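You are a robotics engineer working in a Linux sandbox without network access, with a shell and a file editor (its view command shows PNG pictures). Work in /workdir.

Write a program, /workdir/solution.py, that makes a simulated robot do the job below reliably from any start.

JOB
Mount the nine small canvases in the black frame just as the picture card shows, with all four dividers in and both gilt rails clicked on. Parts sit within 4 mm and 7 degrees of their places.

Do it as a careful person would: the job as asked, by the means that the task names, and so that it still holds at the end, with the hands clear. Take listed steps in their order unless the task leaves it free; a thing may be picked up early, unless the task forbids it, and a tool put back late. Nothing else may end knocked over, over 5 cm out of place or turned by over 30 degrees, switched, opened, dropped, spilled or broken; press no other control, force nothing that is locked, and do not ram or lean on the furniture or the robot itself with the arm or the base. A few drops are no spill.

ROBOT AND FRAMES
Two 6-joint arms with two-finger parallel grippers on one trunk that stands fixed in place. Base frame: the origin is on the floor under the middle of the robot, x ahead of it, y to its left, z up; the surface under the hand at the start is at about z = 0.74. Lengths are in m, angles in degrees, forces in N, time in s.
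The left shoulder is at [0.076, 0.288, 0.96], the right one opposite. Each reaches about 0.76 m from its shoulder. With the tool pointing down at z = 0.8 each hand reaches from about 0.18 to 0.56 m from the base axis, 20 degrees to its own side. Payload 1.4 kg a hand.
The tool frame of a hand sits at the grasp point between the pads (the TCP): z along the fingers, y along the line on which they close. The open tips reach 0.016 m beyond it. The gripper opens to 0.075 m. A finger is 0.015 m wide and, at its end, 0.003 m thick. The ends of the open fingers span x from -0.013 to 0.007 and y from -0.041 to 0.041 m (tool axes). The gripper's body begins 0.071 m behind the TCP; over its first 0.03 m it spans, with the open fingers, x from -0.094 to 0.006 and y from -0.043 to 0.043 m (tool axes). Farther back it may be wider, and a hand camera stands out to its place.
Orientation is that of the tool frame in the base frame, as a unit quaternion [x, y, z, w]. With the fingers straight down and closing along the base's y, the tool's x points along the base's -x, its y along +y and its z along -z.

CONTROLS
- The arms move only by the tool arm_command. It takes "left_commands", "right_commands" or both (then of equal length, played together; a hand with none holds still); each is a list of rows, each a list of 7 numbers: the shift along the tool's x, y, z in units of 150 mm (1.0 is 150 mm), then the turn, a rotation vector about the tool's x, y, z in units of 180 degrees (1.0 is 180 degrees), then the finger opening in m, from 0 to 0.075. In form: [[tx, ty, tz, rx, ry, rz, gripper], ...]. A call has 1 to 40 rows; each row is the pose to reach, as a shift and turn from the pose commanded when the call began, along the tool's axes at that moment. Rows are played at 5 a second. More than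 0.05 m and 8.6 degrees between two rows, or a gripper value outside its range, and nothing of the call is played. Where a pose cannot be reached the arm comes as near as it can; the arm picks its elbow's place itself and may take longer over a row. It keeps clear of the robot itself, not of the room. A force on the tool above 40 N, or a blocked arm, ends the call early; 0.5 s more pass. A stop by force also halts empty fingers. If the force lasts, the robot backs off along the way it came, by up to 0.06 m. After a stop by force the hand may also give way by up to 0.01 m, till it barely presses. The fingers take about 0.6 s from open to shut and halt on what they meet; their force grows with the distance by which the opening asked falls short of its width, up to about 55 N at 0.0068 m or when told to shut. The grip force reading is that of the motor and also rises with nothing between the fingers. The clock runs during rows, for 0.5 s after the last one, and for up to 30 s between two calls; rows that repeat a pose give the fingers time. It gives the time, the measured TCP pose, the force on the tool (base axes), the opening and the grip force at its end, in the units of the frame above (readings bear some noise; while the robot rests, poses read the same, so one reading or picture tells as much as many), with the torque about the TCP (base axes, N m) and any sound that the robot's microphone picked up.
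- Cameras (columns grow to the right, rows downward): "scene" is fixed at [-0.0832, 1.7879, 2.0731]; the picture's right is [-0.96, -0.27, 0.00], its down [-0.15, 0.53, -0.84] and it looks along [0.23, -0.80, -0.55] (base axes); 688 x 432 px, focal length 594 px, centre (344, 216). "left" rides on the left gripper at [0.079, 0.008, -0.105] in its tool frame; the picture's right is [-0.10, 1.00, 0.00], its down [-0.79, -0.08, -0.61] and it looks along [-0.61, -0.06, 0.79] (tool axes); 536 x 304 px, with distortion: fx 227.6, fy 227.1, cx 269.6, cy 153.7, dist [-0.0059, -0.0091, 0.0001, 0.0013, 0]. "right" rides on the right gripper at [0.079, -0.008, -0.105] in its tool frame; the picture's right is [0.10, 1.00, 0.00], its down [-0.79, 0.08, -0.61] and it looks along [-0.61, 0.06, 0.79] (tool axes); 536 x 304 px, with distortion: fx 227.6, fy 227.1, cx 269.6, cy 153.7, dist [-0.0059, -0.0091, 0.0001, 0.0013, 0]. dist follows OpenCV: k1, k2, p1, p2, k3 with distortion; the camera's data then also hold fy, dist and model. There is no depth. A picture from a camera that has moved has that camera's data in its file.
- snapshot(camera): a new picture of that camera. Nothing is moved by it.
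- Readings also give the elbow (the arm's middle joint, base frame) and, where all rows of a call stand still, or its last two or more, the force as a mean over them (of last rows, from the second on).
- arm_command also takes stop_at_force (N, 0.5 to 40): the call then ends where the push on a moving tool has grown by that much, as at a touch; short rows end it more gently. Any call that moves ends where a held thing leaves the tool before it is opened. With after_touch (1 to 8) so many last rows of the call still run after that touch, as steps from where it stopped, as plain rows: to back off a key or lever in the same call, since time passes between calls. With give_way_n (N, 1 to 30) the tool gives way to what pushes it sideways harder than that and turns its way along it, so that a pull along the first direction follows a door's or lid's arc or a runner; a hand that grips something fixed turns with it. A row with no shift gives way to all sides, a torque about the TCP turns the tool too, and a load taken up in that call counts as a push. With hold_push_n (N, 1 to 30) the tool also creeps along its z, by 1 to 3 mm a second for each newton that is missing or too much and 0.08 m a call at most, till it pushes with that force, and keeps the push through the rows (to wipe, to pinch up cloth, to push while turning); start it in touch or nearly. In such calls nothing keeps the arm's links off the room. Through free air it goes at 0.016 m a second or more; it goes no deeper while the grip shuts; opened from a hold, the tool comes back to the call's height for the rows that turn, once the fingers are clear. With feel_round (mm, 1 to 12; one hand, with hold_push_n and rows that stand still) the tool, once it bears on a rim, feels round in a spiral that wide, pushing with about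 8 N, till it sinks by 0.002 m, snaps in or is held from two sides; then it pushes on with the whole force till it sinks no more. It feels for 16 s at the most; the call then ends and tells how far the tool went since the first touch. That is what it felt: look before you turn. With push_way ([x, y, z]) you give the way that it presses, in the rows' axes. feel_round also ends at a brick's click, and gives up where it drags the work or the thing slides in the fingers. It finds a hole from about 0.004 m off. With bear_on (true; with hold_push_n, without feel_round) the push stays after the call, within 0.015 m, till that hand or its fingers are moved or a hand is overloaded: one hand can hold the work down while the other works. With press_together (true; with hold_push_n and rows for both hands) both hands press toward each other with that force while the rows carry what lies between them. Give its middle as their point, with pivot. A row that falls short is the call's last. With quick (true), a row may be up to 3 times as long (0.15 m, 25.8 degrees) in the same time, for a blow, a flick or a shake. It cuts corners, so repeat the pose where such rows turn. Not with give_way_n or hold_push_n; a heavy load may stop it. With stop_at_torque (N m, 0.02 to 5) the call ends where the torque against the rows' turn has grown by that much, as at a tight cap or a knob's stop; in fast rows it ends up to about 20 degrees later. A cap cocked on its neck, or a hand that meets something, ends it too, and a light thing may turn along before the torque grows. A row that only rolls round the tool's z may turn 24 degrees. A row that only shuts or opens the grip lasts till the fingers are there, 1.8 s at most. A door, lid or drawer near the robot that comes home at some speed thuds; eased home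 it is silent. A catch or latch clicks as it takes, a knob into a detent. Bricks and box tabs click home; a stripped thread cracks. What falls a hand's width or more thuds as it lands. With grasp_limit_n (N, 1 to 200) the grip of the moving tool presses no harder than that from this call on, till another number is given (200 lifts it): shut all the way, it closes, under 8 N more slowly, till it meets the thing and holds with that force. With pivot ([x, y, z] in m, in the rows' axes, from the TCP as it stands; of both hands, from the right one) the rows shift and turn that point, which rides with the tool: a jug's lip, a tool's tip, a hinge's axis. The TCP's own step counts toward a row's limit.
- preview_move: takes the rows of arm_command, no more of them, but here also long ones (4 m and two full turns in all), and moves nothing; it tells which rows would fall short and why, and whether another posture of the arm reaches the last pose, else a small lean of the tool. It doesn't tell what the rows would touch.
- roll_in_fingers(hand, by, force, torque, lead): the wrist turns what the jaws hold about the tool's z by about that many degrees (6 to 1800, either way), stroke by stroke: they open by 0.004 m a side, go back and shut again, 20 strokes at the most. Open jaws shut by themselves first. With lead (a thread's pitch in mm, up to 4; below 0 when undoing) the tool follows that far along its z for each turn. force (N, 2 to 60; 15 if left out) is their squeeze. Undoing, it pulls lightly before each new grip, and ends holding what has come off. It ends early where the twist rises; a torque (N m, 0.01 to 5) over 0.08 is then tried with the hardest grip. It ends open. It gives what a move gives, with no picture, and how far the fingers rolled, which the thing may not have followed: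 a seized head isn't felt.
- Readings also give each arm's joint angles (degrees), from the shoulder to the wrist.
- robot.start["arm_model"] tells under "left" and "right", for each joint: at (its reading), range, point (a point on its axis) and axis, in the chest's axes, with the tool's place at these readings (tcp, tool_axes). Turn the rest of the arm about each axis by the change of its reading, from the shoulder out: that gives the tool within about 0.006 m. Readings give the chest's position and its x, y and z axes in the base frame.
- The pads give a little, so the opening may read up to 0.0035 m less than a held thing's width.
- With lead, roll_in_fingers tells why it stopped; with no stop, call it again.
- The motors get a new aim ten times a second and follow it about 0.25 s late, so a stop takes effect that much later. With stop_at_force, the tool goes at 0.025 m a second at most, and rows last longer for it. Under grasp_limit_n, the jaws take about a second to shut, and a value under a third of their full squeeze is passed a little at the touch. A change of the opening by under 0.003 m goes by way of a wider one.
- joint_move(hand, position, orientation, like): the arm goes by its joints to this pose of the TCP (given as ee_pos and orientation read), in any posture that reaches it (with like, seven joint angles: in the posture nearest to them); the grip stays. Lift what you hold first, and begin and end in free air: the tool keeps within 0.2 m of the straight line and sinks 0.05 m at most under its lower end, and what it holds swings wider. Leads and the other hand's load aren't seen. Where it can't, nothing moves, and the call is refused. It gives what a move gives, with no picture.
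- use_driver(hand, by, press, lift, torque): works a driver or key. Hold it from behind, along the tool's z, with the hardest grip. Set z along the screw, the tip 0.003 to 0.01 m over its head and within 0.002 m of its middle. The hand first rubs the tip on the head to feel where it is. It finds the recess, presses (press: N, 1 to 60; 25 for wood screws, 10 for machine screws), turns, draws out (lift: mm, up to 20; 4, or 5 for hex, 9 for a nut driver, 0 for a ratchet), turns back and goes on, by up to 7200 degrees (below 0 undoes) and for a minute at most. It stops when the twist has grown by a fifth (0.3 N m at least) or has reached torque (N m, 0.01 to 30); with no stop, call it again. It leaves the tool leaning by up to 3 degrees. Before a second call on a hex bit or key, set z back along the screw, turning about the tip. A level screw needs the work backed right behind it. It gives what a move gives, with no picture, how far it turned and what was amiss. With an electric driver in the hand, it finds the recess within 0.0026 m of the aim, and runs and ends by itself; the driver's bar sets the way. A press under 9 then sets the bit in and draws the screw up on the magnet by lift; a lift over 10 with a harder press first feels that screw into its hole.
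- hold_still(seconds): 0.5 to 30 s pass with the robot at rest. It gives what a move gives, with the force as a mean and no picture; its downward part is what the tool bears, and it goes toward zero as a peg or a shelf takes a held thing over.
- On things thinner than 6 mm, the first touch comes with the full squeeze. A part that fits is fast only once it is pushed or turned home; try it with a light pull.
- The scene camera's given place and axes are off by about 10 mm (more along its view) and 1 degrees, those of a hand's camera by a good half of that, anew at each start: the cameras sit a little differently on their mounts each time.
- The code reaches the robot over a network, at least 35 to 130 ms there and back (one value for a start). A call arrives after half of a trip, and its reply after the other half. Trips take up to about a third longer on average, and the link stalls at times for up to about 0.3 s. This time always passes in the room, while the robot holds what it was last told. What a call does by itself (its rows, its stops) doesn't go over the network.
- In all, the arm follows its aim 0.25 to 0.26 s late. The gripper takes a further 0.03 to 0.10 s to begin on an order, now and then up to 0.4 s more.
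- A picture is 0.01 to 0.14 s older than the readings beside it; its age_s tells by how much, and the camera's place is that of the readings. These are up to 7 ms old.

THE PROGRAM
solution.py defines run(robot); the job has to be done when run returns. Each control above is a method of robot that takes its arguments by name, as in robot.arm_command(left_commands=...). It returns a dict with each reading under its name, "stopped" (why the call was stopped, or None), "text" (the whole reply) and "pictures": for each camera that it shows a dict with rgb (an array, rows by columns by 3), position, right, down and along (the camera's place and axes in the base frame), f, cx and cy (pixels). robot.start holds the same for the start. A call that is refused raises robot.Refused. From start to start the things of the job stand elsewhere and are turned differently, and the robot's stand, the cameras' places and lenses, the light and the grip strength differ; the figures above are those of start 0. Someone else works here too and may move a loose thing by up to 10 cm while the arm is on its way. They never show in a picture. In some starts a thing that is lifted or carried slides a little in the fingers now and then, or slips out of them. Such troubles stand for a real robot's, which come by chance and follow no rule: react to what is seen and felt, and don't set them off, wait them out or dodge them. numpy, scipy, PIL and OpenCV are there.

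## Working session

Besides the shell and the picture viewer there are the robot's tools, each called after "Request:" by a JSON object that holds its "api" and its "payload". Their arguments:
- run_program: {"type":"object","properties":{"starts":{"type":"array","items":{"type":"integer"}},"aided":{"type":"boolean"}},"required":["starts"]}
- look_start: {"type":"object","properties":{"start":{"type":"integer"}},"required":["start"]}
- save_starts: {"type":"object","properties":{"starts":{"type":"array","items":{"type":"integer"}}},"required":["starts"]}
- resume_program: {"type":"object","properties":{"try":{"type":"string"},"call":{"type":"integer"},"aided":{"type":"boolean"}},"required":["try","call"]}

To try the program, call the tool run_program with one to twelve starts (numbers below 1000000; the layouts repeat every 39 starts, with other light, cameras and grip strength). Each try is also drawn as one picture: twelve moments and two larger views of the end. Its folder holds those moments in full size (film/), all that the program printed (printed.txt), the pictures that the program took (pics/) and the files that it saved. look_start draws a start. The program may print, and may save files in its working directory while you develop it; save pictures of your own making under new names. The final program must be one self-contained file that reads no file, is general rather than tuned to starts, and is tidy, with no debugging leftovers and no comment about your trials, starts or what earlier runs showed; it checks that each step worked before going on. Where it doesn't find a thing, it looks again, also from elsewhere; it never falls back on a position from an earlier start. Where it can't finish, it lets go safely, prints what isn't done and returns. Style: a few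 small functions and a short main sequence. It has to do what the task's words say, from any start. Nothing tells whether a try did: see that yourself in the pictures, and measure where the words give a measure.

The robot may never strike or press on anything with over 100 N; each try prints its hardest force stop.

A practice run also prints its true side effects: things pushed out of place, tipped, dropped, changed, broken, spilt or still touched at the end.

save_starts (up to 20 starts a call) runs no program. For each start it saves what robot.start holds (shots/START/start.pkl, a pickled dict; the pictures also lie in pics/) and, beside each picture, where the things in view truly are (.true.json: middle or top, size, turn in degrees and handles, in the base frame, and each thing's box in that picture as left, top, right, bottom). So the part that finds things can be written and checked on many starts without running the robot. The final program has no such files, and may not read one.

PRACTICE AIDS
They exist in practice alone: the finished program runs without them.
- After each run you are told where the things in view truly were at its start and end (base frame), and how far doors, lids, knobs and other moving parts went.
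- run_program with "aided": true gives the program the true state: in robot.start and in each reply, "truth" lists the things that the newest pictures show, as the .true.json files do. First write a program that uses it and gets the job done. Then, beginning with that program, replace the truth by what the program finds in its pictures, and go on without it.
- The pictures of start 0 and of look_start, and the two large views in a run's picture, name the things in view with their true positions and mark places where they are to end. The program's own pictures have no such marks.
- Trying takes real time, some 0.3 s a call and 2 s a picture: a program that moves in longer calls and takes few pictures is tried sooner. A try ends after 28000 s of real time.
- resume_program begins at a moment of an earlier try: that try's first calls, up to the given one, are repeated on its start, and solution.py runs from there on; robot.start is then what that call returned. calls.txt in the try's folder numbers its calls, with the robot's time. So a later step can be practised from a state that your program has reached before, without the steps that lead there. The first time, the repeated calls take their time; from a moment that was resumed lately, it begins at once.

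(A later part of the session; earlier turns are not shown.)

```bash
cd /workdir; cat src/10_base.py src/20_shapes.py src/30_view.py
```

```text
"""Mounts nine canvases, four dividers and two gilt rails in the black frame.

The hand cameras find every part by fitting a box model to its edges. Each part is lined up
with its place by sight while it is held, set down, and looked at again before the next one.
"""
import collections
import contextlib
import itertools
import re

import cv2
import numpy as np
from scipy.optimize import least_squares, linear_sum_assignment
from scipy.spatial import KDTree
from scipy.spatial.transform import Rotation

BENCH, REST_HEIGHT = 0.74, 0.012


class Trouble(Exception):
    """A step did not work."""


class Lost(Exception):
    """Something is not found, however it is looked for."""


# ---------------------------------------------------------------- poses (4 x 4, metres, degrees)

def pose(rotation=np.eye(3), at=(0, 0, 0)):
    result = np.eye(4)
    result[:3, :3], result[:3, 3] = rotation, at
    return result


def shift(x, y, z):
    return pose(at=(x, y, z))


def turn(x, y, z):
    return pose(cv2.Rodrigues(np.radians([float(x), y, z]))[0])


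def flat(x, y, z, yaw):
    return shift(x, y, z) @ turn(0, 0, yaw)


def inverse(T):
    return pose(T[:3, :3].T, -T[:3, :3].T @ T[:3, 3])


def apply(T, points):
    return points @ T[:3, :3].T + T[:3, 3]


def carried(poses, points):
    """The points as each one of a stack of poses carries them."""
    return np.einsum('...ij,kj->...ki', poses[..., :3, :3], points) + poses[..., None, :3, 3]


def to_vector(T):
    return np.r_[T[:3, 3], Rotation.from_matrix(T[:3, :3]).as_rotvec(degrees=True)]


def from_vector(v):
    return shift(*v[:3]) @ turn(*v[3:])


def yaw_of(T):
    return np.degrees(np.arctan2(-T[0, 1], T[1, 1]))


def tilt_of(T):
    return np.degrees(np.arccos(np.clip(T[2, 2], -1, 1)))


def levelled(T, z):
    return flat(T[0, 3], T[1, 3], z, yaw_of(T))


def distance(A, B):
    return np.linalg.norm(A[:2, 3] - B[:2, 3])


def unit(v):
    return v / (np.linalg.norm(v, axis=-1, keepdims=True) + 1e-12)


def hand_at(x, y, z, yaw=0.0, lean=0.0):
    """The fingers point down and lean forward, the camera is behind them; yaw 0 faces ahead."""
    return flat(x, y, z, yaw) @ turn(0, 180 - lean, 0)


# ---------------------------------------------------------------- arm kinematics

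SHOULDER_OUT, UPPER_ARM, FOREARM, WRIST = 0.02, 0.264, (0.245, 0.06), 0.074
TCP_FROM_WRIST = (0.044, 0.0, 0.1663)
LIMITS = np.array([[-120, 120], [-80, 112], [20, 170], [-82, 83], [-80, 80], [-112, 112]])


def forward(base, q):
    """The TCP's pose at the joint angles q: swing, shoulder, elbow, pitch, side, roll."""
    return (flat(*base, q[0]) @ shift(SHOULDER_OUT, 0, 0) @ turn(0, q[1], 0)
            @ shift(0, 0, UPPER_ARM) @ turn(0, q[2] - 90, 0) @ shift(FOREARM[0], 0, FOREARM[1])
            @ turn(0, q[3] - 90, 0) @ shift(0, 0, -WRIST) @ turn(q[4], 0, 0) @ turn(0, 0, q[5])
            @ turn(0, 180, 0) @ shift(*TCP_FROM_WRIST))


def joints(base, T):
    """The joint angles for a pose or a stack of poses; the elbow reads -90 beyond reach."""
    x_axis, z_axis = T[..., :3, 0], T[..., :3, 2]
    wrist = T[..., :3, 3] - T[..., :3, :3] @ TCP_FROM_WRIST - base
    swing = np.arctan2(wrist[..., 1], wrist[..., 0])
    c, s = np.cos(swing), np.sin(swing)
    side = np.arcsin(np.clip(c * z_axis[..., 1] - s * z_axis[..., 0], -1, 1))
    lean = np.arctan2(c * z_axis[..., 0] + s * z_axis[..., 1], -z_axis[..., 2])
    ahead = np.stack([c * np.cos(lean), s * np.cos(lean), np.sin(lean)], -1)
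    roll = np.arctan2(-np.sum(x_axis * np.cross(ahead, z_axis), -1), -np.sum(x_axis * ahead, -1))
    out = np.hypot(wrist[..., 0], wrist[..., 1]) - SHOULDER_OUT - WRIST * np.sin(lean)
    up = wrist[..., 2] + WRIST * np.cos(lean)
    length = np.hypot(*FOREARM)
    cosine = (out ** 2 + up ** 2 - UPPER_ARM ** 2 - length ** 2) / (2 * UPPER_ARM * length)
    bend = np.arccos(np.clip(cosine, -1, 1))
    shoulder = np.arctan2(out, up) - np.arctan2(length * np.sin(bend),
                                                UPPER_ARM + length * np.cos(bend))
    elbow = np.where(cosine > 1, -np.pi / 2, bend + np.arctan2(FOREARM[1], FOREARM[0]))
    pitch = np.pi - lean - shoulder - elbow
    return np.degrees(np.stack([swing, shoulder, elbow, pitch, side, roll], -1))


def margin(base, T, offsets):
    """Degrees that are left to the nearest joint limit; below zero out of reach."""
    q = joints(base, T) - offsets
    return np.minimum(q - LIMITS[:, 0], LIMITS[:, 1] - q).min(-1)


def room_to_trunk(T):
    """Roughly how far a hand is from the robot's own body."""
    points = carried(T, np.array([(0.051, 0, -0.064), (-0.022, 0, -0.037), (-0.03, 0, -0.164)]))
    x, y, z = np.moveaxis(points, -1, 0)
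    beside = np.hypot(np.maximum(np.abs(y) - 0.466, 0), np.maximum(np.abs(z - 0.865) - 0.088, 0))
    room = np.hypot(np.maximum(x - 0.281, 0), beside) + 0.3 * np.minimum(x - 0.281, 0)
    return (room + [0.047, 0.018, 0.013]).min(-1)


def room_to_card(card, points, taper=50):
    """Roughly how far a set of points is from the leaning picture card. A small taper keeps
    them off the space beside it too."""
    x, y, z = np.moveaxis(apply(inverse(card), points), -1, 0)
    before = 0.5 * z - 0.866 * (y + 0.08)
    return np.maximum(before + taper * np.maximum(np.abs(x - 0.056) - 0.225, 0), z - 0.27).min(-1)


# ---------------------------------------------------------------- the things, as boxes

class Shape:
    """A body of boxes (x0, x1, y0, y1, z0, z1 in mm, colour), with points along its edges.
    Loose boxes hide what is behind them but give no edges."""

    def __init__(self, name, boxes, step=0.002, ground=(130, 132, 135), loose=()):
        self.name, self.ground = name, np.array(ground, float)
        self.boxes = np.array([np.sort(np.reshape(b[:6], (3, 2))).T for b in [*boxes, *loose]]) / 1000
        self.colours = np.array([b[6] for b in [*boxes, *loose]], float)
        self.half = self.boxes[:, 1, :2].max(0)
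        self.height = self.boxes[:, 1, 2].max()
        points, axes = [], []
        for (low, high), axis, u, v in itertools.product(self.boxes[:len(boxes)], range(3), (0, 1), (0, 1)):
            count = int((high - low)[axis] / step + 0.5)
            points += [low + np.roll([(k + 0.5) / count, u, v], axis) * (high - low)
                       for k in range(count)]
            axes += [axis] * count
        points, axes, eye = np.array(points), np.array(axes), np.eye(3)
        filled = 0
        for u, v in itertools.product((-2e-5, 2e-5), repeat=2):
            near = (points + u * eye[(axes + 1) % 3] + v * eye[(axes + 2) % 3])[:, None]
            filled += ((near > self.boxes[:, 0]) & (near < self.boxes[:, 1])).all(2).any(1)
        self.points, self.tangents = points[filled % 2 == 1], eye[axes[filled % 2 == 1]]

    def boxes_at(self, T):
        """The boxes of the body where it lies square at a pose."""
        return [(*np.ravel(1000 * apply(T, box).T), colour) for box, colour in zip(self.boxes, self.colours)]

    def hit(self, origin, rays):
        """Where each ray first meets the body (as a multiple of the ray) and the colour there."""
        slopes = (1 / np.where(np.abs(rays) < 1e-9, 1e-9, rays)).astype(np.float32)[:, None]
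        boxes = (self.boxes - origin).astype(np.float32)
        first, second = boxes[:, 0] * slopes, boxes[:, 1] * slopes
        entries = np.minimum(first, second)
        enter, leave = entries.max(2), np.maximum(first, second).min(2)
        reach = np.where((enter <= leave) & (enter > 0), enter, np.inf)
        rows, box = np.arange(len(rays)), reach.argmin(1)
        colour = self.colours[box]
        shade = np.where(colour.max(1) < 70, 0.25, 0.55)
        light = np.where(entries[rows, box].argmax(1) == 2, 1, shade)
        return reach[rows, box], colour * light[:, None]


BLACK, BACKING, SHADE = (50, 50, 54), (90, 90, 94), (85, 85, 85)
GREY, WHITE, GOLD, WOOD = (145, 145, 150), (205, 203, 192), (190, 155, 45), (105, 75, 50)


def between_notches(end, width):
    return (-end, -33 - width / 2), (-33 + width / 2, 33 - width / 2), (33 + width / 2, end)


def frame_boxes():
    boxes = [(-92.5, 92.5, -92.5, 92.5, 0, 6, BACKING), (-35.3, 35.3, -118.3, -103.8, 16, 16.3, GOLD)]
    for s in (1, -1):
        boxes += [(-122, 122, s * 99.5, s * 122, 0, 16, BLACK),
                  (s * 105.5, s * 122, -99.5, 99.5, 0, 16, BLACK),
                  (-105.5, 105.5, s * 92.5, s * 99.5, 0, 6, BLACK),
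                  (s * 92.5, s * 105.5, -92.5, 92.5, 0, 11, BLACK)]
        boxes += [(a, b, s * 92.5, s * 99.5, 6, 16, BLACK) for a, b in between_notches(105.5, 15)]
        boxes += [(s * 92.5, s * 105.5, a, b, 11, 16, BLACK) for a, b in between_notches(92.5, 15)]
    return boxes


def canvas(name, colour, *strokes):
    """A canvas with its motif: strokes of (colour, width or 0 to fill, x, y, ...) in mm."""
    shape = Shape(name + ' canvas', [(-25, 25, -25, 25, 0, 22, colour)])
    motif = np.full((200, 200, 3), colour, np.uint8)
    for paint, width, *corners in strokes:
        corners = np.int32(4 * np.reshape(corners, (-1, 2)))
        if width:
            cv2.polylines(motif, [np.r_[corners, corners[-1:]]], False, paint, int(4 * width))
        else:
            cv2.fillPoly(motif, [corners], paint)
    shape.motif = cv2.GaussianBlur(cv2.resize(np.float32(motif), (25, 25), interpolation=cv2.INTER_AREA),
                                   (0, 0), 0.6)
    return shape


FRAME = Shape('frame', frame_boxes(), 0.004)
SHORT = Shape('grey divider', [(-6.8, 6.8, -98, 98, 0, 5, GREY)]
              + [(-6.8, 6.8, a, b, 5, 10, GREY) for a, b in between_notches(98, 16.4)], ground=SHADE)
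LONG = Shape('white divider', [(-6.9, 6.9, -104, 104, 5, 10, WHITE)]
             + [(-6.9, 6.9, a, b, 0, 5, WHITE) for a, b in between_notches(91.5, 16)], ground=(115,) * 3)
RAIL = Shape('gilt rail', [(-8.7, 8.7, -100, 100, 0, 14, GOLD)])
DIVIDERS, BARS = (SHORT, LONG), (SHORT, LONG, RAIL)
ON_REST = [(shape, shift(0.044 * k - 0.066, 0, REST_HEIGHT)) for k, shape in enumerate(2 * DIVIDERS)]
FULL_REST = Shape('rest', [(-85, 85, -70, 70, 0, 12, WOOD)]
                  + [box for shape, T in ON_REST for box in shape.boxes_at(T)], 0.004)

SNOW, DARK, PURPLE, TEAL = (240, 235, 225), (70, 35, 20), (95, 50, 146), (15, 152, 153)
YELLOW, ORANGE, GREEN, RED = (232, 190, 45), (235, 110, 45), (54, 152, 38), (208, 43, 34)
CANVASES = (
    canvas('moon', PURPLE, (SNOW, 23, 18, 16.5), (PURPLE, 20, 24.5, 13), (SNOW, 4, 40, 9),
           (SNOW, 4, 43.5, 24), (SNOW, 0, 18, 50, 23.5, 43, 29, 50)),
    canvas('cloud', (224, 122, 160), (SNOW, 13, 11, 21, 39, 21), (SNOW, 21, 25, 16.5),
           (YELLOW, 78, 28.5, 82)),
    canvas('bird', (245, 130, 37), (DARK, 2.2, 4, 8.5, 10, 9, 13.5, 14, 17, 9, 23, 8.5),
           (DARK, 2.2, 24, 16, 30, 16.5, 33.5, 21.5, 37, 16.5, 43, 16),
           ((120, 35, 30), 0, 19, 50, 24.5, 44, 30.5, 50)),
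    canvas('mountain', (27, 86, 172), (SNOW, 0, 6, 0, 42.5, 0, 34.5, 13, 27, 4.5, 18, 15),
           (TEAL, 15, 0, 50, 50, 50)),
    canvas('sun', YELLOW, (ORANGE, 25, 26.5, 39.5), (ORANGE, 2, 26.5, 7, 26.5, 22),
           (ORANGE, 2, 11, 12, 18, 24.5), (ORANGE, 2, 42, 12, 35, 24.5), (ORANGE, 2, 2, 25, 12, 31),
           (ORANGE, 2, 50, 26, 41, 31), (GREEN, 0, 0, 46, 29, 39, 50, 41.5, 50, 50, 0, 50)),
    canvas('barn', RED, (SNOW, 0, 15, 28, 34, 28, 34, 50, 15, 50), (RED, 1.5, 15, 28, 34, 51),
           (RED, 1.5, 34, 28, 15, 51)),
    canvas('lake', TEAL, (SNOW, 0, 23.5, 5.5, 23.5, 30, 39, 30),
           (DARK, 0, 10.5, 31.5, 40.5, 31.5, 35, 40.5, 16.5, 40.5)),
    canvas('tree', GREEN, (DARK, 5, 25, 35, 25, 44), ((20, 70, 30), 0, 25, 3.5, 12, 35, 38.5, 35)),
    canvas('field', (126, 78, 41),
           *(((215, 165, 90), 1.8, 25 + 4.8 * k, 0, 25 + 14.2 * k, 50) for k in np.arange(-2.5, 3))))


# ---------------------------------------------------------------- pictures

FINGER_OUTLINE = np.array([(-50.2, 2.3, -35.9), (-7.3, -0.2, 12.4), (4.9, 0.5, 15.9), (6.4, 2.6, 14),
                           (6.1, 7.6, -12.4), (6.4, 23, -50.2), (11.7, 19.8, -60.9)]) / 1000
FINGER_ROOT = np.array([(6, 0, -60), (-60, 0, -60), (6, 0, 15)]) / 1000


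def sample(image, pixels):
    flat_pixels = pixels.astype(np.float32).reshape(len(pixels), -1, 2)
    values = cv2.remap(image, flat_pixels, None, cv2.INTER_LINEAR, borderMode=cv2.BORDER_REPLICATE)
    return values.reshape(pixels.shape[:-1] + image.shape[2:])


def balanced(rgb):
    """The picture without its colour cast."""
    pixels = cv2.blur(rgb, (5, 5))[:220:4, ::4].reshape(-1, 3) + 1
    level = pixels.mean(1)
    grey = (np.ptp(pixels, axis=1) < 0.35 * level) & (level > 40) & (level < 200)
    return rgb / np.median(pixels[grey] / level[grey, None], 0).astype(np.float32) if grey.any() else rgb


def find_edges(image, pixels, normals, contrast, search):
    """The offset along each normal to the best step of the given colour, and its strength."""
    steps = np.arange(-search - 1.5, search + 1.6, 0.5)
    line = pixels[:, None] + steps[None, :, None] * normals[:, None]
    along = normals[:, None, ::-1] * [1, -1]
    profile = np.mean([sample(image, line + a * along) for a in (-1.5, 0, 1.5)], 0)
    profile = np.einsum('nsc,nc->ns', profile, unit(contrast))
    slope, steps = profile[:, 4:] - profile[:, :-4], steps[3:-3]
    before, here, after = slope[:, :-2], slope[:, 1:-1], slope[:, 2:]
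    strength = np.where((here >= before) & (here > after), np.maximum(here, 0), 0)
    best = (np.sqrt(strength) * np.exp(-0.5 * (steps / search) ** 2)).argmax(1)
    a, b, c, strength = (v[np.arange(len(best)), best] for v in (before, here, after, strength))
    return steps[best] + 0.25 * (a - c) / np.minimum(a - 2 * b + c, -1e-6) * (strength > 0), strength


class View:
    """A hand camera's picture, with the camera's pose in the base frame."""

    def __init__(self, picture, hand, mount, gap):
        self.picture, self.hand, self.camera, self.gap = picture, hand, hand @ mount, gap
        self.rgb = balanced(picture['rgb'].astype(np.float32))
        self.sharp, self.soft = (cv2.GaussianBlur(self.rgb, (0, 0), s) for s in (0.7, 1.3))
        level = cv2.blur(picture['rgb'], (3, 3)).min(2)
        self.burnt = cv2.erode(np.uint8(level > max(215, level.max() - 25.0)), np.ones((5, 5), np.uint8))
        hidden = np.zeros(self.rgb.shape[:2], np.uint8)
        hidden[228:, 60:-60] = 1
        for side in (1, -1):
            finger = (np.r_[FINGER_OUTLINE, FINGER_ROOT] + [0, gap / 2, 0]) * [1, side, 1]
            cv2.fillConvexPoly(hidden, cv2.convexHull(np.int32(self.pixels(apply(hand, finger)))), 1)
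        self.clear = 1 - cv2.dilate(hidden, np.ones((9, 9), np.uint8))
        self.clear[:3], self.clear[-3:], self.clear[:, :3], self.clear[:, -3:] = 0, 0, 0, 0

    def project(self, points):
        """Pixels of points in the camera's own frame; those behind it land far outside."""
        lens = self.picture
        k1, k2, p1, p2 = lens['dist'][:4]
        ahead = points[..., 2] > 0.02
        x, y = (np.where(ahead, points[..., k] / np.maximum(points[..., 2], 0.02), 9) for k in (0, 1))
        r2 = np.minimum(x * x + y * y, 3)
        k = 1 + k1 * r2 + k2 * r2 * r2
        return np.stack([(x * k + 2 * p1 * x * y + p2 * (r2 + 2 * x * x)) * lens['f'] + lens['cx'],
                         (y * k + 2 * p2 * x * y + p1 * (r2 + 2 * y * y)) * lens['fy'] + lens['cy']], -1)

    def pixels(self, points):
        return self.project(apply(inverse(self.camera), points))

    def shows(self, pixels):
        return sample(self.clear, pixels) > 0

    def flattened(self, image, plane, cells, pitch):
        """The image as it lies on a plane, seen from above, and where that is in view."""
        steps = (np.arange(cells) - (cells - 1) / 2) * pitch
        x, y = np.meshgrid(steps, -steps)
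        pixels = self.pixels(apply(plane, np.stack([x, y, 0 * x], -1)))
        return sample(image, pixels), self.shows(pixels)

    def on_plane(self, pixels, z):
        """The points at height z that are seen at these pixels."""
        lens = self.picture
        matrix = np.array([[lens['f'], 0, lens['cx']], [0, lens['fy'], lens['cy']], [0, 0, 1]])
        rays = cv2.undistortPoints(np.reshape(pixels, (-1, 1, 2)).astype(float), matrix,
                                   np.array(lens['dist'], float))[:, 0]
        rays = np.c_[rays, np.ones(len(rays))] @ self.camera[:3, :3].T
        return self.camera[:3, 3] + rays * (z - self.camera[2, 3]) / np.minimum(rays[:, 2:], -1e-3)

    def cast(self, scene, rays):
        """Depth and colour that the bodies of a scene, (shape, pose), give along camera rays."""
        depth, colour = np.full(len(rays), np.inf), np.tile(scene[0][0].ground, (len(rays), 1))
        for shape, T in scene:
            camera = inverse(T) @ self.camera
            reach, surface = shape.hit(camera[:3, 3], rays @ camera[:3, :3].T)
            nearer = reach < depth
            depth[nearer], colour[nearer] = reach[nearer], surface[nearer]
        return depth, colour

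    def edges(self, shape, T, others):
        """The edge points that should show: points, their normals in the picture, the step."""
        scene, local = [(shape, T), *others], inverse(self.camera) @ T
        points = apply(local, shape.points)
        keep = np.flatnonzero(self.shows(self.project(points)))
        keep = keep[self.cast(scene, points[keep])[0] > 0.998]
        points = points[keep]
        along = unit(self.project(points + 1e-4 * shape.tangents[keep] @ local[:3, :3].T)
                     - self.project(points))
        normals = along[:, ::-1] * [1, -1]
        pixel = np.c_[normals, np.zeros(len(keep))] / self.picture['f']
        rays = np.concatenate([points / points[:, 2:] + s * pixel for s in (-2, -0.3, 0.3, 2)])
        a, b, c, d = self.cast(scene, rays)[1].reshape(4, -1, 3)
        step = np.linalg.norm(c - b, axis=1)
        clean = (step > 20) & (np.linalg.norm([a - b, d - c], axis=2).max(0) < 0.35 * step)
        return shape.points[keep[clean]], normals[clean], (c - b)[clean]

    def fit(self, shape, guess, spread, others=(), searches=(12, 8, 5, 3, 2)):
        """Moves a shape onto its edges in the picture. The spread (m, degrees, own axes) tells
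        how far the guess may be off. Gives the pose and the share of edge points that agree;
        those that sunlight burns out count half."""
        T, swell = guess, 0.0
        prior = np.diag(np.r_[spread[:3], np.radians(spread[3:]), 0.05 if shape in BARS else 1e-5] ** -2.0)
        for search in searches:
            points, normals, contrast = self.edges(shape, T, others)
            if len(points) < 12:
                return T, 0.0
            pixels = self.pixels(apply(T, points))
            offsets, strength = find_edges(self.sharp if search < 8 else self.soft,
                                           pixels, normals, contrast, search)
            found, trust = pixels + offsets[:, None] * normals, np.minimum(strength / 25, 1) ** 2
            for round_ in range(5):
                local = inverse(self.camera) @ T
                seen = apply(local, points * [1 + swell, 1, 1])
                error = np.sum((found - self.project(seen)) * normals, 1)
                pull = np.c_[normals, -np.sum(normals * seen[:, :2], 1) / seen[:, 2]]
                pull = self.picture['f'] * pull / seen[:, 2:] @ local[:3, :3]
                jacobian = np.c_[pull, np.cross(points, pull), pull[:, 0] * points[:, 0]]
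                scale = max(search / (2 + round_), 0.5)
                weighted = jacobian.T * trust / (1 + (error / scale) ** 2) ** 2 / scale ** 2
                back = to_vector(inverse(T) @ guess)
                step = np.linalg.solve(weighted @ jacobian + prior, weighted @ error
                                       + prior @ np.r_[back[:3], np.radians(back[3:]), -swell])
                T, swell = T @ from_vector(np.r_[step[:3], np.degrees(step[3:6])]), swell + step[6]
        return T, float(np.mean(np.where(sample(self.burnt, pixels), 0.5, trust * (np.abs(error) < 1))))

    def seek(self, shape, guess, spread, others, starts):
        """Fits a shape from a guess and, where that agrees poorly, from starts round it."""
        fits = [self.fit(shape, guess, spread, others)]
        if fits[0][1] < 0.7:
            fits += [self.fit(shape, guess @ start, spread, others) for start in starts]
        best = max(fits, key=lambda fit: fit[1])
        return best if best[1] > fits[0][1] + 0.1 else fits[0]

    def slide(self, shape, T, reach, play, others=()):
        """Slides a bar along itself to where its ends and notches show best; gives how well."""
        offsets, scores = np.arange(-reach, reach + 1e-6, 0.0007), []
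        marks = shape.points[(shape.tangents[:, 0] == 1) & (np.abs(shape.points[:, 0]) < 0.0045)
                             & (shape.points[:, 2] > 0.004)]
        scene, back = [(shape, T), *others], inverse(self.camera)
        for line in marks.reshape(-1, np.sum((marks[:, 1:] == marks[0, 1:]).all(1)), 3):
            middle = apply(back @ T, line.mean(0))
            along = (back @ T)[:3, 1] * 0.0004
            depth, colour = self.cast(scene, np.array([middle, middle - along, middle + along]))
            if depth[0] < 0.997 or np.linalg.norm(colour[2] - colour[1]) < 20:
                continue
            pixels = self.pixels(apply(T, line + offsets[:, None, None] * [0, 1, 0]))
            across = unit(pixels[-1] - pixels[0])
            before, after = (sample(self.sharp, pixels + s * across) for s in (-1, 1))
            step = (after - before) @ unit(colour[2] - colour[1]) / ((after + before).mean(2) + 40)
            scores.append(np.where(self.shows(pixels).all(1), np.tanh(np.median(step, 1) / 0.2), 0.15))
        scores = np.array(scores or [0 * offsets])
        total = (cv2.dilate(scores, np.ones((1, 2 * int(play / 0.0007) + 1))) * 0.9 + scores * 0.1).mean(0)
        best = np.argmax(total - 0.05 * (offsets / reach) ** 2)
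        return T @ shift(0, offsets[best], 0), total[best]
```

```bash
cd /workdir; cat src/35_find.py src/40_arm.py
```

```text
# ---------------------------------------------------------------- finding things

Sighting = collections.namedtuple('Sighting', 'quality shape pose eye')


def peaks(score, apart, least, most):
    """The highest local maxima as (score, row, column)."""
    rows, columns = np.nonzero((score >= cv2.dilate(score, np.ones(apart, np.uint8))) & (score > least))
    found = []
    for value, row, column in sorted(zip(score[rows, columns], rows, columns), reverse=True):
        if all(abs(row - r) > apart[0] / 2 or abs(column - c) > apart[1] / 2 for _, r, c in found):
            found.append((value, row, column))
            if len(found) == most:
                break
    return found


def on_map(plane, cells, pitch, row, column):
    return plane @ shift((column - (cells - 1) / 2) * pitch, ((cells - 1) / 2 - row) * pitch, 0)


def sweep(view, feature, plane, reach, pitch, yaws, rate, apart):
    """Turns a top view through the yaws and gives the poses that are rated best, best first."""
    cells = int(2 * reach / pitch)
    top, shown = view.flattened(feature, plane, cells, pitch)
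    top, found = np.where(shown, top, np.nan).astype(np.float32), []
    for yaw in yaws:
        matrix = cv2.getRotationMatrix2D(((cells - 1) / 2,) * 2, -float(yaw), 1)
        score = rate(cv2.warpAffine(top, matrix, (cells, cells), borderValue=np.nan))
        found += [(value, on_map(plane @ turn(0, 0, yaw), cells, pitch, row, column))
                  for value, row, column in peaks(score, apart, 0.4, 8)]
    return [T for _, T in sorted(found, key=lambda item: -item[0])]


def find_frame(view, body, around, slack, last=None):
    """The frame's pose and how well it fits; slack is how far the camera's pose may be off.
    Its title plate tells its quarter turn, or else the pose that it last had."""
    def rate(top):
        total = 0
        for axis, side in itertools.product((0, 1), (1, -1)):
            step = np.roll(top, 2 * side, axis) - np.roll(top, -2 * side, axis)
            step = np.nan_to_num(np.clip(step / 0.5, 0, 1), nan=0.2)
            step = cv2.blur(cv2.dilate(step, np.ones((5, 1) if axis == 0 else (1, 5))),
                            (56, 1) if axis == 0 else (1, 56))
            total = total + np.roll(step, 30 * side, axis) / 4
        return total

    tried, best = [], (None, 0.0)
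    for T in sweep(view, np.log(view.soft.max(2) + 15), flat(*around[:2], BENCH + 0.012, 0), 0.4, 0.004,
                   range(0, 90, 4), rate, (15, 15)):
        if len(tried) < 4 and best[1] < 0.6 and all(distance(T, other) > 0.03 for other in tried):
            tried.append(T)
            spread = slack * np.array([0.03, 0.03, 0.03, 8, 8, 8])
            T, _ = view.fit(body, levelled(T, BENCH), spread, searches=(20, 20, 14, 14, 10, 6, 4))
            for yaw in (0, 90, 180, 270):
                turned, quality = view.fit(body, T @ turn(0, 0, yaw), spread, searches=(4, 3, 2))
                upright = shows_plate(view, turned) if last is None else turned[:3, 0] @ last[:3, 0] > 0.7
                if quality > best[1] and upright:
                    best = turned, quality
    return best


def shows_plate(view, frame):
    """Whether the title plate is where this pose of the frame has it."""
    line = np.linspace((-0.03, -0.111, 0.016), (0.03, -0.111, 0.016), 12)
    plate, beside = (view.pixels(apply(frame, line + (x, 0, 0))) for x in (0, 0.07))
    tint = [sample(view.soft, pixels) @ [0.5, 0.5, -1] for pixels in (plate, beside)]
    return np.mean((tint[0] > tint[1] + 15) & view.shows(plate)) > 0.4


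def support(view, T):
    """The height that a divider lies at: its wooden rest shows beside it."""
    line = np.linspace((0, -0.045, 0), (0, 0.045, 0), 12)
    colours = np.array([sample(view.soft, view.pixels(apply(levelled(T, BENCH + 0.004), line + (x, 0, 0))))
                        for x in (-0.022, 0.022)])
    wood = (colours[..., 0] - colours[..., 2] > 0.2 * colours[..., 0] + 3).mean(1)
    return BENCH + REST_HEIGHT * (wood.max() > 0.6)


def fit_bar(view, shape, guess, reach, others=()):
    """Fits a bar across, then along itself; gives its pose and the share of edges that agree."""
    T, _ = view.fit(shape, guess, (0.01, 0.001, 0.0005, 0.3, 0.3, 4), others, (12, 8, 5, 3))
    T, _ = view.slide(shape, T, reach, 0.0015 if shape is SHORT else 0.0035, others)
    return view.fit(shape, T, (0.003, 0.003, 0.002, 0.3, 0.3, 1), others, (4, 3, 2))


def rate_bar(view, shape, T, sides):
    """A quality from a bar's sides, its ends and notches, and its colour."""
    ends = view.slide(shape, T, 0.003, 0.0015)[1]
    line = view.pixels(apply(T, np.linspace((0, -0.094, shape.height), (0, 0.094, shape.height), 30)))
    colours, shown = sample(view.sharp, line), view.shows(line)
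    tinted = colours @ [0.5, 0.5, -1] > 0.17 * colours.max(1)
    golden = tinted & (np.abs(colours[:, 1] / (colours[:, 0] + 1) - 0.88) < 0.2)
    right = shown & (golden if shape is RAIL else ~tinted)
    if shape is LONG:
        around, in_view = view.flattened(view.soft.min(2), T, 24, 0.01)
        right &= colours.min(1) > min(1.2 * np.percentile(around[in_view | ~in_view.any()], 60),
                                      0.9 * around.max())
    if right.sum() < max(15, 0.85 * shown.sum()) or ends < 0.33:
        return 0.0
    return sides * (0.5 + 0.5 * right.mean()) * min(0.6 + 0.6 * ends, 1)


def divider_kind(view, T):
    """Grey or white, from close by: only a grey one has its notches on top, as dark steps."""
    line = view.pixels(apply(T, np.linspace((0, -0.065, 0.01), (0, 0.065, 0.01), 261)))
    level, shown = np.log(sample(view.sharp.mean(2), line) + 10), view.shows(line)
    dips = (np.minimum(level[:-20], level[20:]) - level[10:-10])[shown[:-20] & shown[20:]]
    say('    dip %.2f shown %.2f' % (dips.max(initial=0), shown.mean()))  # DEV
    return SHORT if dips.max(initial=0) > 0.35 else LONG if shown.mean() > 0.8 else None


def find_bars(view, shapes, around, reach, heights):
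    """Sightings of the dividers or of the rails near a point. Heights gives what else than the
    bench or the rest a bar may lie on."""
    red, green, blue = view.sharp.transpose(2, 0, 1)
    if RAIL in shapes:
        feature, beside = (2 * green - red - blue) / (view.sharp.mean(2) + 30) * 1.5, 10
    else:
        feature, beside = np.log(view.sharp.min(2) + 15), 6

    def rate(top):
        middle = np.minimum(np.roll(top, 1, 1), np.roll(top, -1, 1))
        ridge = middle - np.maximum(np.roll(top, beside, 1), np.roll(top, -beside, 1))
        return cv2.blur(np.nan_to_num(np.clip(ridge / 0.2, 0, 1), nan=0.1), (3, 96))

    tried, found, eye = [], [], view.camera[:3, 3]
    for T in sweep(view, feature, flat(*around[:2], BENCH + 0.018, 0), reach + 0.1, 0.002,
                   range(0, 180, 3), rate, (61, 11)):
        if len(tried) < 8 and not any((abs(inverse(other) @ T)[:2, 3] < (0.02, 0.15)).all() for other in tried):
            tried.append(T)
            likely = BENCH if RAIL in shapes else support(view, T)
            for z, shape in itertools.product((likely, *heights(T)), shapes):
                guess = sighted(eye, T, z + shape.height) @ shift(0, 0, -shape.height)
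                fitted, sides = fit_bar(view, shape, guess, 0.06)
                weight = 1.15 if z == likely > BENCH else 1 - 3 * (z - BENCH)
                found.append(Sighting(weight * rate_bar(view, shape, fitted, sides), shape, fitted, eye))
    return found


def find_rest(views, sightings):
    """The pose of the rest with all four dividers on it, from sightings of some, and its fit."""
    fits = [(None, 0.0)]
    for seen in [seen for seen in sightings if seen.shape in DIVIDERS][:4]:
        T = sighted(seen.eye, seen.pose, BENCH + REST_HEIGHT)
        T = T @ turn(0, 0, 180 * (T[1, 0] > 0))
        for guess in (T @ inverse(place) for _, place in ON_REST):
            points = apply(guess, FULL_REST.points)
            view = max(views, key=lambda view: view.shows(view.pixels(points)).mean()
                       + 0.5 * unit(view.camera[:3, 3] - guess[:3, 3])[2])
            fits.append(view.fit(FULL_REST, guess, (0.005, 0.02, 0.002, 0.5, 0.5, 3), (), (12, 8, 8, 5, 3, 2)))
    return max(fits, key=lambda fit: fit[1])


def sighted(eye, T, z):
    """The level pose at height z on the line of sight to T."""
    return flat(*(eye + (T[:3, 3] - eye) * (z - eye[2]) / (T[2, 3] - eye[2])), yaw_of(T))


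def match_motif(view, shape, top, slack, scale=1.0):
    """How well a canvas's motif shows on a plane near its origin, and where."""
    cells, pitch = 23 + 2 * slack, 0.002 * scale
    patch, shown = view.flattened(view.sharp, top, 2 * cells, pitch / 2)
    patch, shown = cv2.resize(patch, (cells, cells), interpolation=cv2.INTER_AREA), shown[::2, ::2]
    motif = shape.motif[1:-1, 1:-1]
    score = (cv2.matchTemplate(patch, motif, cv2.TM_CCOEFF_NORMED)
             - 4 * (1 - cv2.matchTemplate(patch, motif, cv2.TM_CCORR_NORMED)))
    score -= 3 * (1 - cv2.matchTemplate(np.float32(shown), np.ones((23, 23), np.float32), cv2.TM_CCORR) / 529)
    row, column = np.unravel_index(score.argmax(), score.shape)
    return score[row, column], on_map(top, len(score), pitch, row, column)


def motif_turns(view, shape, T):
    """How well the motif shows on a canvas at a pose, and at its three quarter turns."""
    return np.array([match_motif(view, shape, T @ flat(0, 0, shape.height, 90 * k), 1)[0] for k in range(4)])


def find_canvas(view, shape, around, reach, heights):
    """Sightings of a canvas near a point; a patch that only has its colour and size is a weak one."""
    plane, cells = flat(*around[:2], BENCH + 0.017, 0), int(2 * reach / 0.005) + 10
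    top, shown = view.flattened(view.soft, plane, cells, 0.005)
    tint, wanted = top - top.mean(2, keepdims=True), shape.colours[0] - shape.colours[0].mean()
    alike = (unit(tint) @ unit(wanted) > 0.93) & (np.ptp(top, axis=2) > 0.25 * top.max(2) + 5) & shown
    share = cv2.blur(np.float32(alike), (10, 10)) - 0.5 * cv2.blur(np.float32(alike), (22, 22))
    found, eye = [], view.camera[:3, 3]
    for likeness, row, column in peaks(share, (11, 11), 0.3, 4):
        patch = on_map(plane, cells, 0.005, row, column)
        found.append(Sighting(0.4 * likeness, shape, levelled(patch, BENCH), eye))
        for z in (BENCH, *heights(patch)):
            T = sighted(eye, patch, z + 0.017) @ shift(0, 0, 0.005)
            score, T = max((match_motif(view, shape, T @ turn(0, 0, yaw), 9) for yaw in range(0, 360, 8)),
                           key=lambda match: match[0])
            if score > 0.25:
                T, edges = view.fit(shape, T @ shift(0, 0, -0.022), (0.005, 0.005, 0.002, 0.5, 0.5, 8),
                                    searches=(5, 3, 2))
                motif = match_motif(view, shape, T @ shift(0, 0, 0.022), 1)[0]
                quality = max(min(edges + 0.2, motif) * (0.9 + 0.1 * edges), 0.6 * edges * (motif > 0.2))
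                found.append(Sighting(quality * (1 - z + BENCH), shape, T, eye))
    return found


CARD_SCALE = 1.065
CELLS = [(0.066 * column, -0.066 * row) for row in (-1, 0, 1) for column in (-1, 0, 1)]


def on_card(card):
    """The plane of the card's drawing, from the pose of the point under its middle."""
    return card @ shift(0, 0, 0.138) @ turn(60, 0, 0)


def find_card(views):
    """Where the card's drawing stands: coloured tiles, white dividers, gold rails, black frame."""
    marks = [[(x + d, y + d) for x, y in CELLS for d in (-0.017, 0.017)],
             [(x, y) for x in (-0.08, 0, 0.08) for y in (-0.033, 0.033)] + [(-0.13, 0), (0, -0.133)],
             [(x, y) for x in (-0.107, 0.107) for y in (-0.085, 0, 0.085)] + [(0, -0.111)],
             [(x, y) for x in (-0.1, -0.06, 0.06, 0.1) for y in (-0.111, 0.111)]]
    marks = [apply(on_card(pose()), CARD_SCALE * np.c_[m, np.zeros(len(m))]) for m in marks]
    maps = []
    for view in views:
        top, level = view.soft.max(2), np.median(view.soft.max(2)[view.clear > 0])
        vivid = np.ptp(view.soft, axis=2) > 0.35 * top + 5
        kinds = (vivid, ~vivid & (top > level), vivid & (view.soft @ [-1, 2, -1] > 0.2 * top), top < 0.55 * level)
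        maps.append([cv2.blur(np.float32(kind) - 0.5, (5, 5)) * view.clear for kind in kinds])

    def best(xs, ys, yaws):
        spots = np.array([(x, y, BENCH) for x in xs for y in ys])
        scores = [sum(sample(image, view.pixels(spots[:, None] + apply(turn(0, 0, yaw), points))).sum(1)
                      for view, images in zip(views, maps) for image, points in zip(images, marks))
                  for yaw in yaws]
        k, spot = np.unravel_index(np.argmax(scores), np.shape(scores))
        return *spots[spot, :2], yaws[k]

    x, y, yaw = best(np.arange(0.55, 1.0, 0.018), np.arange(-0.35, 0.45, 0.015), np.arange(-120, -59, 10))
    steps = np.arange(-4, 5)
    x, y, yaw = best(x + 0.005 * steps, y + 0.004 * steps, yaw + 2.5 * steps)
    return flat(x, y, BENCH, yaw)


def read_card(views, card):
    """The canvases in the order of the cells, or None where the card is not read surely."""
    scores = np.array([[max(match_motif(view, shape, on_card(card) @ shift(CARD_SCALE * x, CARD_SCALE * y, 0),
                                        10, 1.1)[0] for view in views)
                        for shape in CANVASES] for x, y in CELLS])
    cells, shapes = linear_sum_assignment(scores, maximize=True)
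    say('card', scores[cells, shapes], np.sort(scores, 1)[:, -2])  # DEV
    rivals = scores[cells, shapes][:, None] + scores[cells, shapes] - scores[:, shapes] - scores[:, shapes].T
    sure = (scores[cells, shapes] > 0.5).sum() >= 8 and rivals[~np.eye(9, dtype=bool)].min() > 0.15
    return [CANVASES[k] for k in shapes] if sure else None


def find_bench_edge(views):
    """How far ahead the grey bench begins."""
    grey, seen = 0, 0
    for view in views:
        top, shown = view.flattened(view.soft, flat(0.3, 0, BENCH, -90), 120, 0.005)
        level = np.median(view.soft.max(2)[view.clear > 0])
        grey = grey + (shown & (np.ptp(top, axis=2) < 0.25 * top.max(2)) & (top.max(2) > 0.5 * min(level, 150))).sum(1)
        seen = seen + shown.sum(1)
    return 0.6 - 0.005 * (np.argmax(np.cumsum(grey - 0.3 * seen)) + 1)


def find_glare(views):
    """The points of the bench that lie in sunlight, where pictures show little."""
    spots = np.array([(x, y, BENCH) for x in np.arange(0.2, 0.7, 0.02) for y in np.arange(-0.6, 0.6, 0.02)])
    patch = spots[:, None] + 0.012 * np.array([(1, 1, 0), (1, -1, 0), (-1, 1, 0), (-1, -1, 0)])
    lit = np.any([sample(view.burnt * view.clear, view.pixels(patch)).all(1) for view in views], 0)
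    say('  glare', lit.sum())  # DEV
    return KDTree([(9, 9), *spots[lit, :2]])


# ---------------------------------------------------------------- one arm

OPEN, TIP = 0.075, 0.016
STIFFNESS = np.array([80, 80, 80, 40, 10, 10])
MOST_TRIM = np.repeat([0.007, 2.5], 3)
HULL = np.array([(x, side * y, z) for side in (1, -1) for x, y, z in (
    (0, 0.03, 0.016), (-0.045, 0.045, -0.03), (-0.094, 0.05, -0.068), (0.006, 0.05, -0.06),
    (0.111, 0.015, -0.105), (-0.075, 0.03, -0.2), (-0.015, 0.03, -0.2))])


def stirred(rows, radii):
    """The rows with small level circles laid over them, which free the joints from friction."""
    phases = 2 * np.pi * np.arange(len(rows)) / 3
    return [shift(*(T[:3, 3] + (radius * np.cos(phase), radius * np.sin(phase), 0)))
            @ turn(0, 0, 150 * radius * np.cos(0.75 * phase)) @ pose(T[:3, :3])
            for T, radius, phase in zip(rows, radii, phases)]


def in_steps(start, poses):
    """The poses, with more between them where a step is too long for one row."""
    rows = [start]
    for T in poses:
        step = to_vector(inverse(rows[-1]) @ T)
        count = int(max(np.linalg.norm(step[:3]) / 0.048, np.linalg.norm(step[3:]) / 8.2)) + 1
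        rows += [rows[-1] @ from_vector(step * (k + 1) / count) for k in range(count)]
    return rows[1:]


def facing(point, yaw, lean, away, angle):
    """The hand whose camera sees a point from that far, at an angle to the fingers' line."""
    hand, a = hand_at(0, 0, 0, yaw, lean), np.radians(angle)
    seen = np.array([0.079 - away * np.sin(a), 0, -0.105 + away * np.cos(a)])
    return shift(*(point - apply(hand, seen))) @ hand


LOOKS = np.array([facing(np.zeros(3), *choice) for choice in itertools.product(
    range(0, 360, 15), (-10, 0, 12, 24, 36), (0.19, 0.23, 0.27, 0.32, 0.38, 0.45), (7, 14, 21, 28))])


class Arm:
    """Moves one hand in true coordinates: the motors' readings corrected by joint offsets."""

    def __init__(self, robot, name, side, sounds):
        self.robot, self.name, self.side, self.sounds = robot, name, side, sounds
        self.base = self.read_base = np.array([0.06, 0.3 * side, 0.96])
        self.offsets, self.opening, self.trim = np.zeros(6), OPEN, np.zeros(6)
        self.card, self.glare, self.load = flat(2, 0, BENCH, -90), KDTree([(9, 9)]), np.zeros((0, 3))
        self.note(robot.start)
        self.first = self.aim = self.reading
        self.goal = self.hand
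        lens = robot.start['pictures'][name]
        axes = Rotation.from_matrix(np.c_[lens['right'], lens['down'], lens['along']]).as_matrix()
        self.mount = inverse(self.reading) @ pose(axes, lens['position'])

    def note(self, reply):
        self.reply, self.gap = reply, reply[self.name + '_finger_gap']
        self.reading = pose(Rotation.from_quat(reply[self.name + '_orientation']).as_matrix(),
                            reply[self.name + '_ee_pos'])
        self.listen(reply)

    def listen(self, reply):
        self.sounds += re.findall('snap|pop', str(reply.get('heard')))

    def corrected(self, T):
        return forward(self.base, joints(self.read_base, T) + self.offsets)

    def as_read(self, T):
        return forward(self.read_base, joints(self.base, T) - self.offsets)

    @property
    def hand(self):
        return self.corrected(self.reading)

    def reaches(self, T):
        return margin(self.base, T, self.offsets)

    def rooms(self, T, taper=50):
        """How far the hand and its load are from the robot's body and from the card."""
        points = carried(T, np.r_[HULL, self.load])
        body = np.minimum(room_to_trunk(T), points[..., len(HULL):, 0].min(-1, initial=1) - 0.18)
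        return np.array([body, room_to_card(self.card, points, taper) - 0.005])

    def around(self, radius, swing, z, yaw, lean):
        """A pose round the shoulder; angles count outward, to the arm's own side."""
        x, y, _ = apply(flat(*self.base, swing * self.side), np.array([radius, 0, 0]))
        return hand_at(x, y, z, yaw * self.side, lean)

    def within(self, T, spare=8, room=0.018):
        """The pose, drawn in until the arm reaches it, and kept off the robot and the card."""
        for _ in range(80):
            out, (at_body, at_card) = (T[:3, 3] - self.base) * [1, 1, 0], self.rooms(T, 2.5) < (room, 0.01)
            if at_body or at_card:
                T = shift(0.003 * at_body, 0, 0.002 * at_card) @ shift(*-0.003 * at_card * self.card[:3, 1]) @ T
            elif self.reaches(T) < spare:
                T = shift(*(unit(out) * 0.005 * np.sign(0.3 - np.linalg.norm(out)) - (0, 0, 0.002 * (T[2, 3] > 0.9)))) @ T
            else:
                break
        return T

    def vantage(self, points, rate=lambda eyes: 0):
        """A pose from which the points show clear of the fingers; rate weighs the camera's place."""
        hands = shift(*points.mean(0)) @ LOOKS
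        cameras = hands @ self.mount
        seen = np.einsum('nji,nkj->nki', cameras[:, :3, :3], points - cameras[:, None, :3, 3])
        across, down = np.abs(seen[..., 0]) / seen[..., 2], seen[..., 1] / seen[..., 2]
        hidden = (across > 1.05) | (down < -0.6) | (down > np.clip(across - 0.2, -0.15, 0.3))
        eyes = cameras[:, :3, 3] - points.mean(0)
        hidden |= points[:, 0] + (cameras[:, None, 0, 3] - points[:, 0]) * 0.12 / eyes[:, 2:] < 0.16
        cost = (8 * hidden.mean(1) + 10 * np.linalg.norm(eyes, axis=1) + rate(eyes)
                + 6 * np.maximum(0.7 - unit(eyes)[:, 2], 0)
                + np.abs(joints(self.base, hands)[:, 5] - joints(self.base, self.goal)[5]) / 300)
        free = (self.reaches(hands) > 8) & (self.rooms(hands, 2.5).min(0) > 0.018) & (hands[:, 2, 3] > BENCH + 0.07)
        return self.within(hands[np.argmin(cost + 100 * ~free - np.minimum(self.reaches(hands), 0))])

    def look(self):
        reply = self.robot.snapshot(camera=self.name)
        self.listen(reply)
        return View(reply['pictures'][self.name], self.hand, self.mount, self.gap)

    def play(self, poses):
        """Plays true poses, one a row. A row that falls short ends its call; the rest follow."""
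        least = min(self.reaches(self.goal), 0)
        poses = [T if self.reaches(T) > least - 1 else self.within(T, least, -1) for T in poses]
        if self.reaches(np.array(poses)).min() < least - 3:
            raise Trouble(f'the {self.name} arm does not reach there')
        aims = [shift(*self.trim[:3] + T[:3, 3]) @ turn(*self.trim[3:]) @ pose(T[:3, :3])
                for T in map(self.as_read, poses)]
        self.goal, shortfalls = poses[-1], 0
        while aims:
            aims = in_steps(self.aim, aims)
            rows = [[*(to_vector(inverse(self.aim) @ T) / np.repeat([0.15, 180], 3)), self.opening]
                    for T in aims[:40]]
            self.note(self.robot.arm_command(**{self.name + '_commands': rows}))
            short, stopped = re.search(r'out of reach\D*(\d+)', self.reply['text']), self.reply['stopped']
            done, shortfalls = int(short[1]) if short else len(rows), shortfalls + bool(short)
            self.aim, aims = aims[done - 1], aims[done:]
            if short or stopped:
                self.aim = self.reading
                self.anchor()
            if shortfalls > 8 or stopped:
                self.goal, self.trim = self.hand, np.zeros(6)
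                raise Trouble(f"the {self.name} arm is stopped: {stopped or 'no room'}")

    def anchor(self):
        """Rows count from the last aim, which a call that ends early blurs: this sets it anew."""
        say('    anchor', self.name, mm(inverse(self.aim) @ self.reading))  # DEV
        with contextlib.suppress(self.robot.Refused):
            self.note(self.robot.joint_move(
                hand=self.name, position=self.aim[:3, 3].tolist(), like=list(self.reply[self.name + '_joint angles']),
                orientation=Rotation.from_matrix(self.aim[:3, :3]).as_quat().tolist()))
            say('    anchored', mm(inverse(self.aim) @ self.reading))  # DEV

    def polar(self, T):
        x, y, z = T[:3, 3] - self.base
        swing = np.degrees(np.arctan2(y, x))
        upright = turn(0, 0, -swing) @ T @ turn(0, 180, 0)
        return np.r_[np.hypot(x, y), swing, z,
                     Rotation.from_matrix(upright[:3, :3]).as_euler('ZYX', degrees=True)]

    def path(self, start, end, step):
        """Rows from one pose to another, swinging round the shoulder."""
        a, b = self.polar(start), self.polar(end)
        length = np.linalg.norm([b[0] - a[0], np.radians(b[1] - a[1]) * max(a[0], b[0]), b[2] - a[2]])
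        angle = np.linalg.norm(np.abs(b[3:] - a[3:] + [b[1] - a[1], 0, 0])) + abs(b[1] - a[1]) / 4
        return [flat(*self.base, swing) @ flat(r, 0, z, yaw) @ turn(0, lean, 0) @ turn(side, 0, 0)
                @ turn(0, 180, 0) for r, swing, z, yaw, lean, side
                in np.linspace(a, b, int(max(length / step, angle / 7)) + 2)[1:]]

    def move(self, T, step=0.012):
        self.play(self.path(self.goal, T, step) + [T])

    def travel(self, T):
        """Goes to a pose by a way that is high enough and within reach."""
        self.trim, self.goal = np.zeros(6), self.corrected(self.aim)
        rows, ends = [self.goal], np.array([self.goal, T])
        way = rows + self.path(self.goal, T, 0.025)
        spare, room = min(8, *self.reaches(ends)) - 0.01, self.rooms(ends)[0].min() - 1e-4
        for k, row in enumerate(way):
            ramp = 0.01 * min(k, len(way) - 1 - k)
            row = shift(0, 0, np.clip(BENCH + 0.095 - row[2, 3], 0, ramp)) @ row
            rows += self.path(rows[-1], self.within(row, spare, min(room + ramp, 0.025)), 0.035)
        self.play(rows[2:] + self.path(rows[-1], T, 0.015))
        if np.linalg.norm((self.aim - self.reading)[:3, 3]) > 0.007:
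            self.anchor()

    def settle(self, T, tolerance):
        """Comes to rest on a pose; what the readings still show as missing is made up for."""
        rows, about = self.path(self.goal, T, 0.008), shift(*T[:3, 3])
        for radius, count in ((0.007, 15), (0.006, 12), (0.006, 12), (0.006, 12)):
            self.play(rows + stirred([T] * count, np.linspace(radius, 0, count)) + [T])
            miss = to_vector(inverse(about) @ self.hand @ inverse(T) @ about)
            say('      settle', mm(from_vector(miss)))  # DEV
            if np.hypot(*miss[:2]) < tolerance and abs(miss[2]) < 0.0015 and abs(miss[5]) < 600 * tolerance:
                break
            rows, self.trim = [], np.clip(self.trim - 0.7 * miss, -MOST_TRIM, MOST_TRIM)

    def pressed(self, T):
        """The shift of the aim for each newton that the soft arm is to press straight down."""
        q = joints(self.base, T)
        jacobian = np.array([forward(self.base, q + np.degrees(e))[:3, 3] - T[:3, 3]
                             for e in 1e-4 * np.eye(6)]).T / 1e-4
        return -(jacobian / STIFFNESS) @ jacobian[2]

    def fingers(self, opening):
        self.opening = float(np.clip(opening, 0, OPEN))
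        self.play([self.goal] * 4)

    def find_mount(self, views):
        """Finds where the camera truly sits from the outline of the open fingers."""
        shares = [(k, (j + 0.5) / n) for k, n in enumerate((14, 3, 2, 14, 12, 6)) for j in range(n)]
        points = np.array([FINGER_OUTLINE[k] * (1 - s) + FINGER_OUTLINE[k + 1] * s for k, s in shares])
        along = unit(np.array([FINGER_OUTLINE[k + 1] - FINGER_OUTLINE[k] for k, _ in shares]))
        points = points + [0, self.gap / 2, 0]
        points, along = np.r_[points, points * [1, -1, 1]], np.r_[along, along * [-1, 1, -1]]

        def pixels(offset, points=points):
            return views[0].project(apply(inverse(self.mount), points - offset))

        image = np.mean([view.sharp for view in views], 0)
        normals = unit(pixels(0, points + 1e-4 * along) - pixels(0))[:, ::-1] * [1, -1]
        brightness = np.log(cv2.GaussianBlur(image.mean(2), (0, 0), 1.1) + 10)
        grid = np.array(list(itertools.product(np.arange(-0.018, 0.019, 0.0015), repeat=3)))
        tried = pixels(grid[:, None])
        steps = sample(brightness, tried + 2 * normals) - sample(brightness, tried - 2 * normals)
        offset = grid[np.clip(steps, -0.6, 0.6).mean(1).argmax()]
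        for search in (4, 2, 2):
            found, strength = find_edges(image, pixels(offset), normals, np.ones_like(points), search)
            found, trust = pixels(offset) + found[:, None] * normals, np.minimum(strength / 40, 1)
            offset = least_squares(lambda o: trust * np.sum((found - pixels(o)) * normals, 1),
                                   offset, loss='cauchy', f_scale=0.5, x_scale=0.001).x
        self.mount = self.rough_mount = shift(*offset) @ self.mount

    def calibrate(self, sightings, frame):
        """Solves joint offsets, base and camera mount from (reading, frame in the camera) pairs;
        gives the frame's pose and the misfit. The hand's first reading anchors the base."""
        spread = np.array([0.6, 1, 1, 3, 2, 4, 1, 1, 90] + [0.0005] * 3 + [0.4] * 3 + [0.003] * 3)
        angles = [joints(self.read_base, reading) for reading, _ in sightings]
        first = joints(self.read_base, self.first)

        def errors(scaled):
            x = scaled * spread
            self.offsets = x[:6]
            self.base = self.first[:3, 3] - forward(np.zeros(3), first + x[:6])[:3, 3] + x[15:]
            self.mount = shift(0, 0, TIP) @ from_vector(x[9:15]) @ shift(0, 0, -TIP) @ self.rough_mount
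            misses = [to_vector(inverse(forward(self.base, q + x[:6])) @ frame @ flat(x[6], x[7], 0, x[8])
                                @ inverse(self.mount @ seen)) for q, (_, seen) in zip(angles, sightings)]
            return np.r_[np.ravel(misses / np.repeat([0.001, 0.25], 3)), scaled]

        best = least_squares(errors, np.zeros(len(spread)), loss='soft_l1').x
        misfit, x = np.sqrt(np.mean(errors(best)[:-len(spread)] ** 2)), best * spread
        self.goal = self.corrected(self.aim)
        return frame @ flat(x[6], x[7], 0, x[8]), misfit
```

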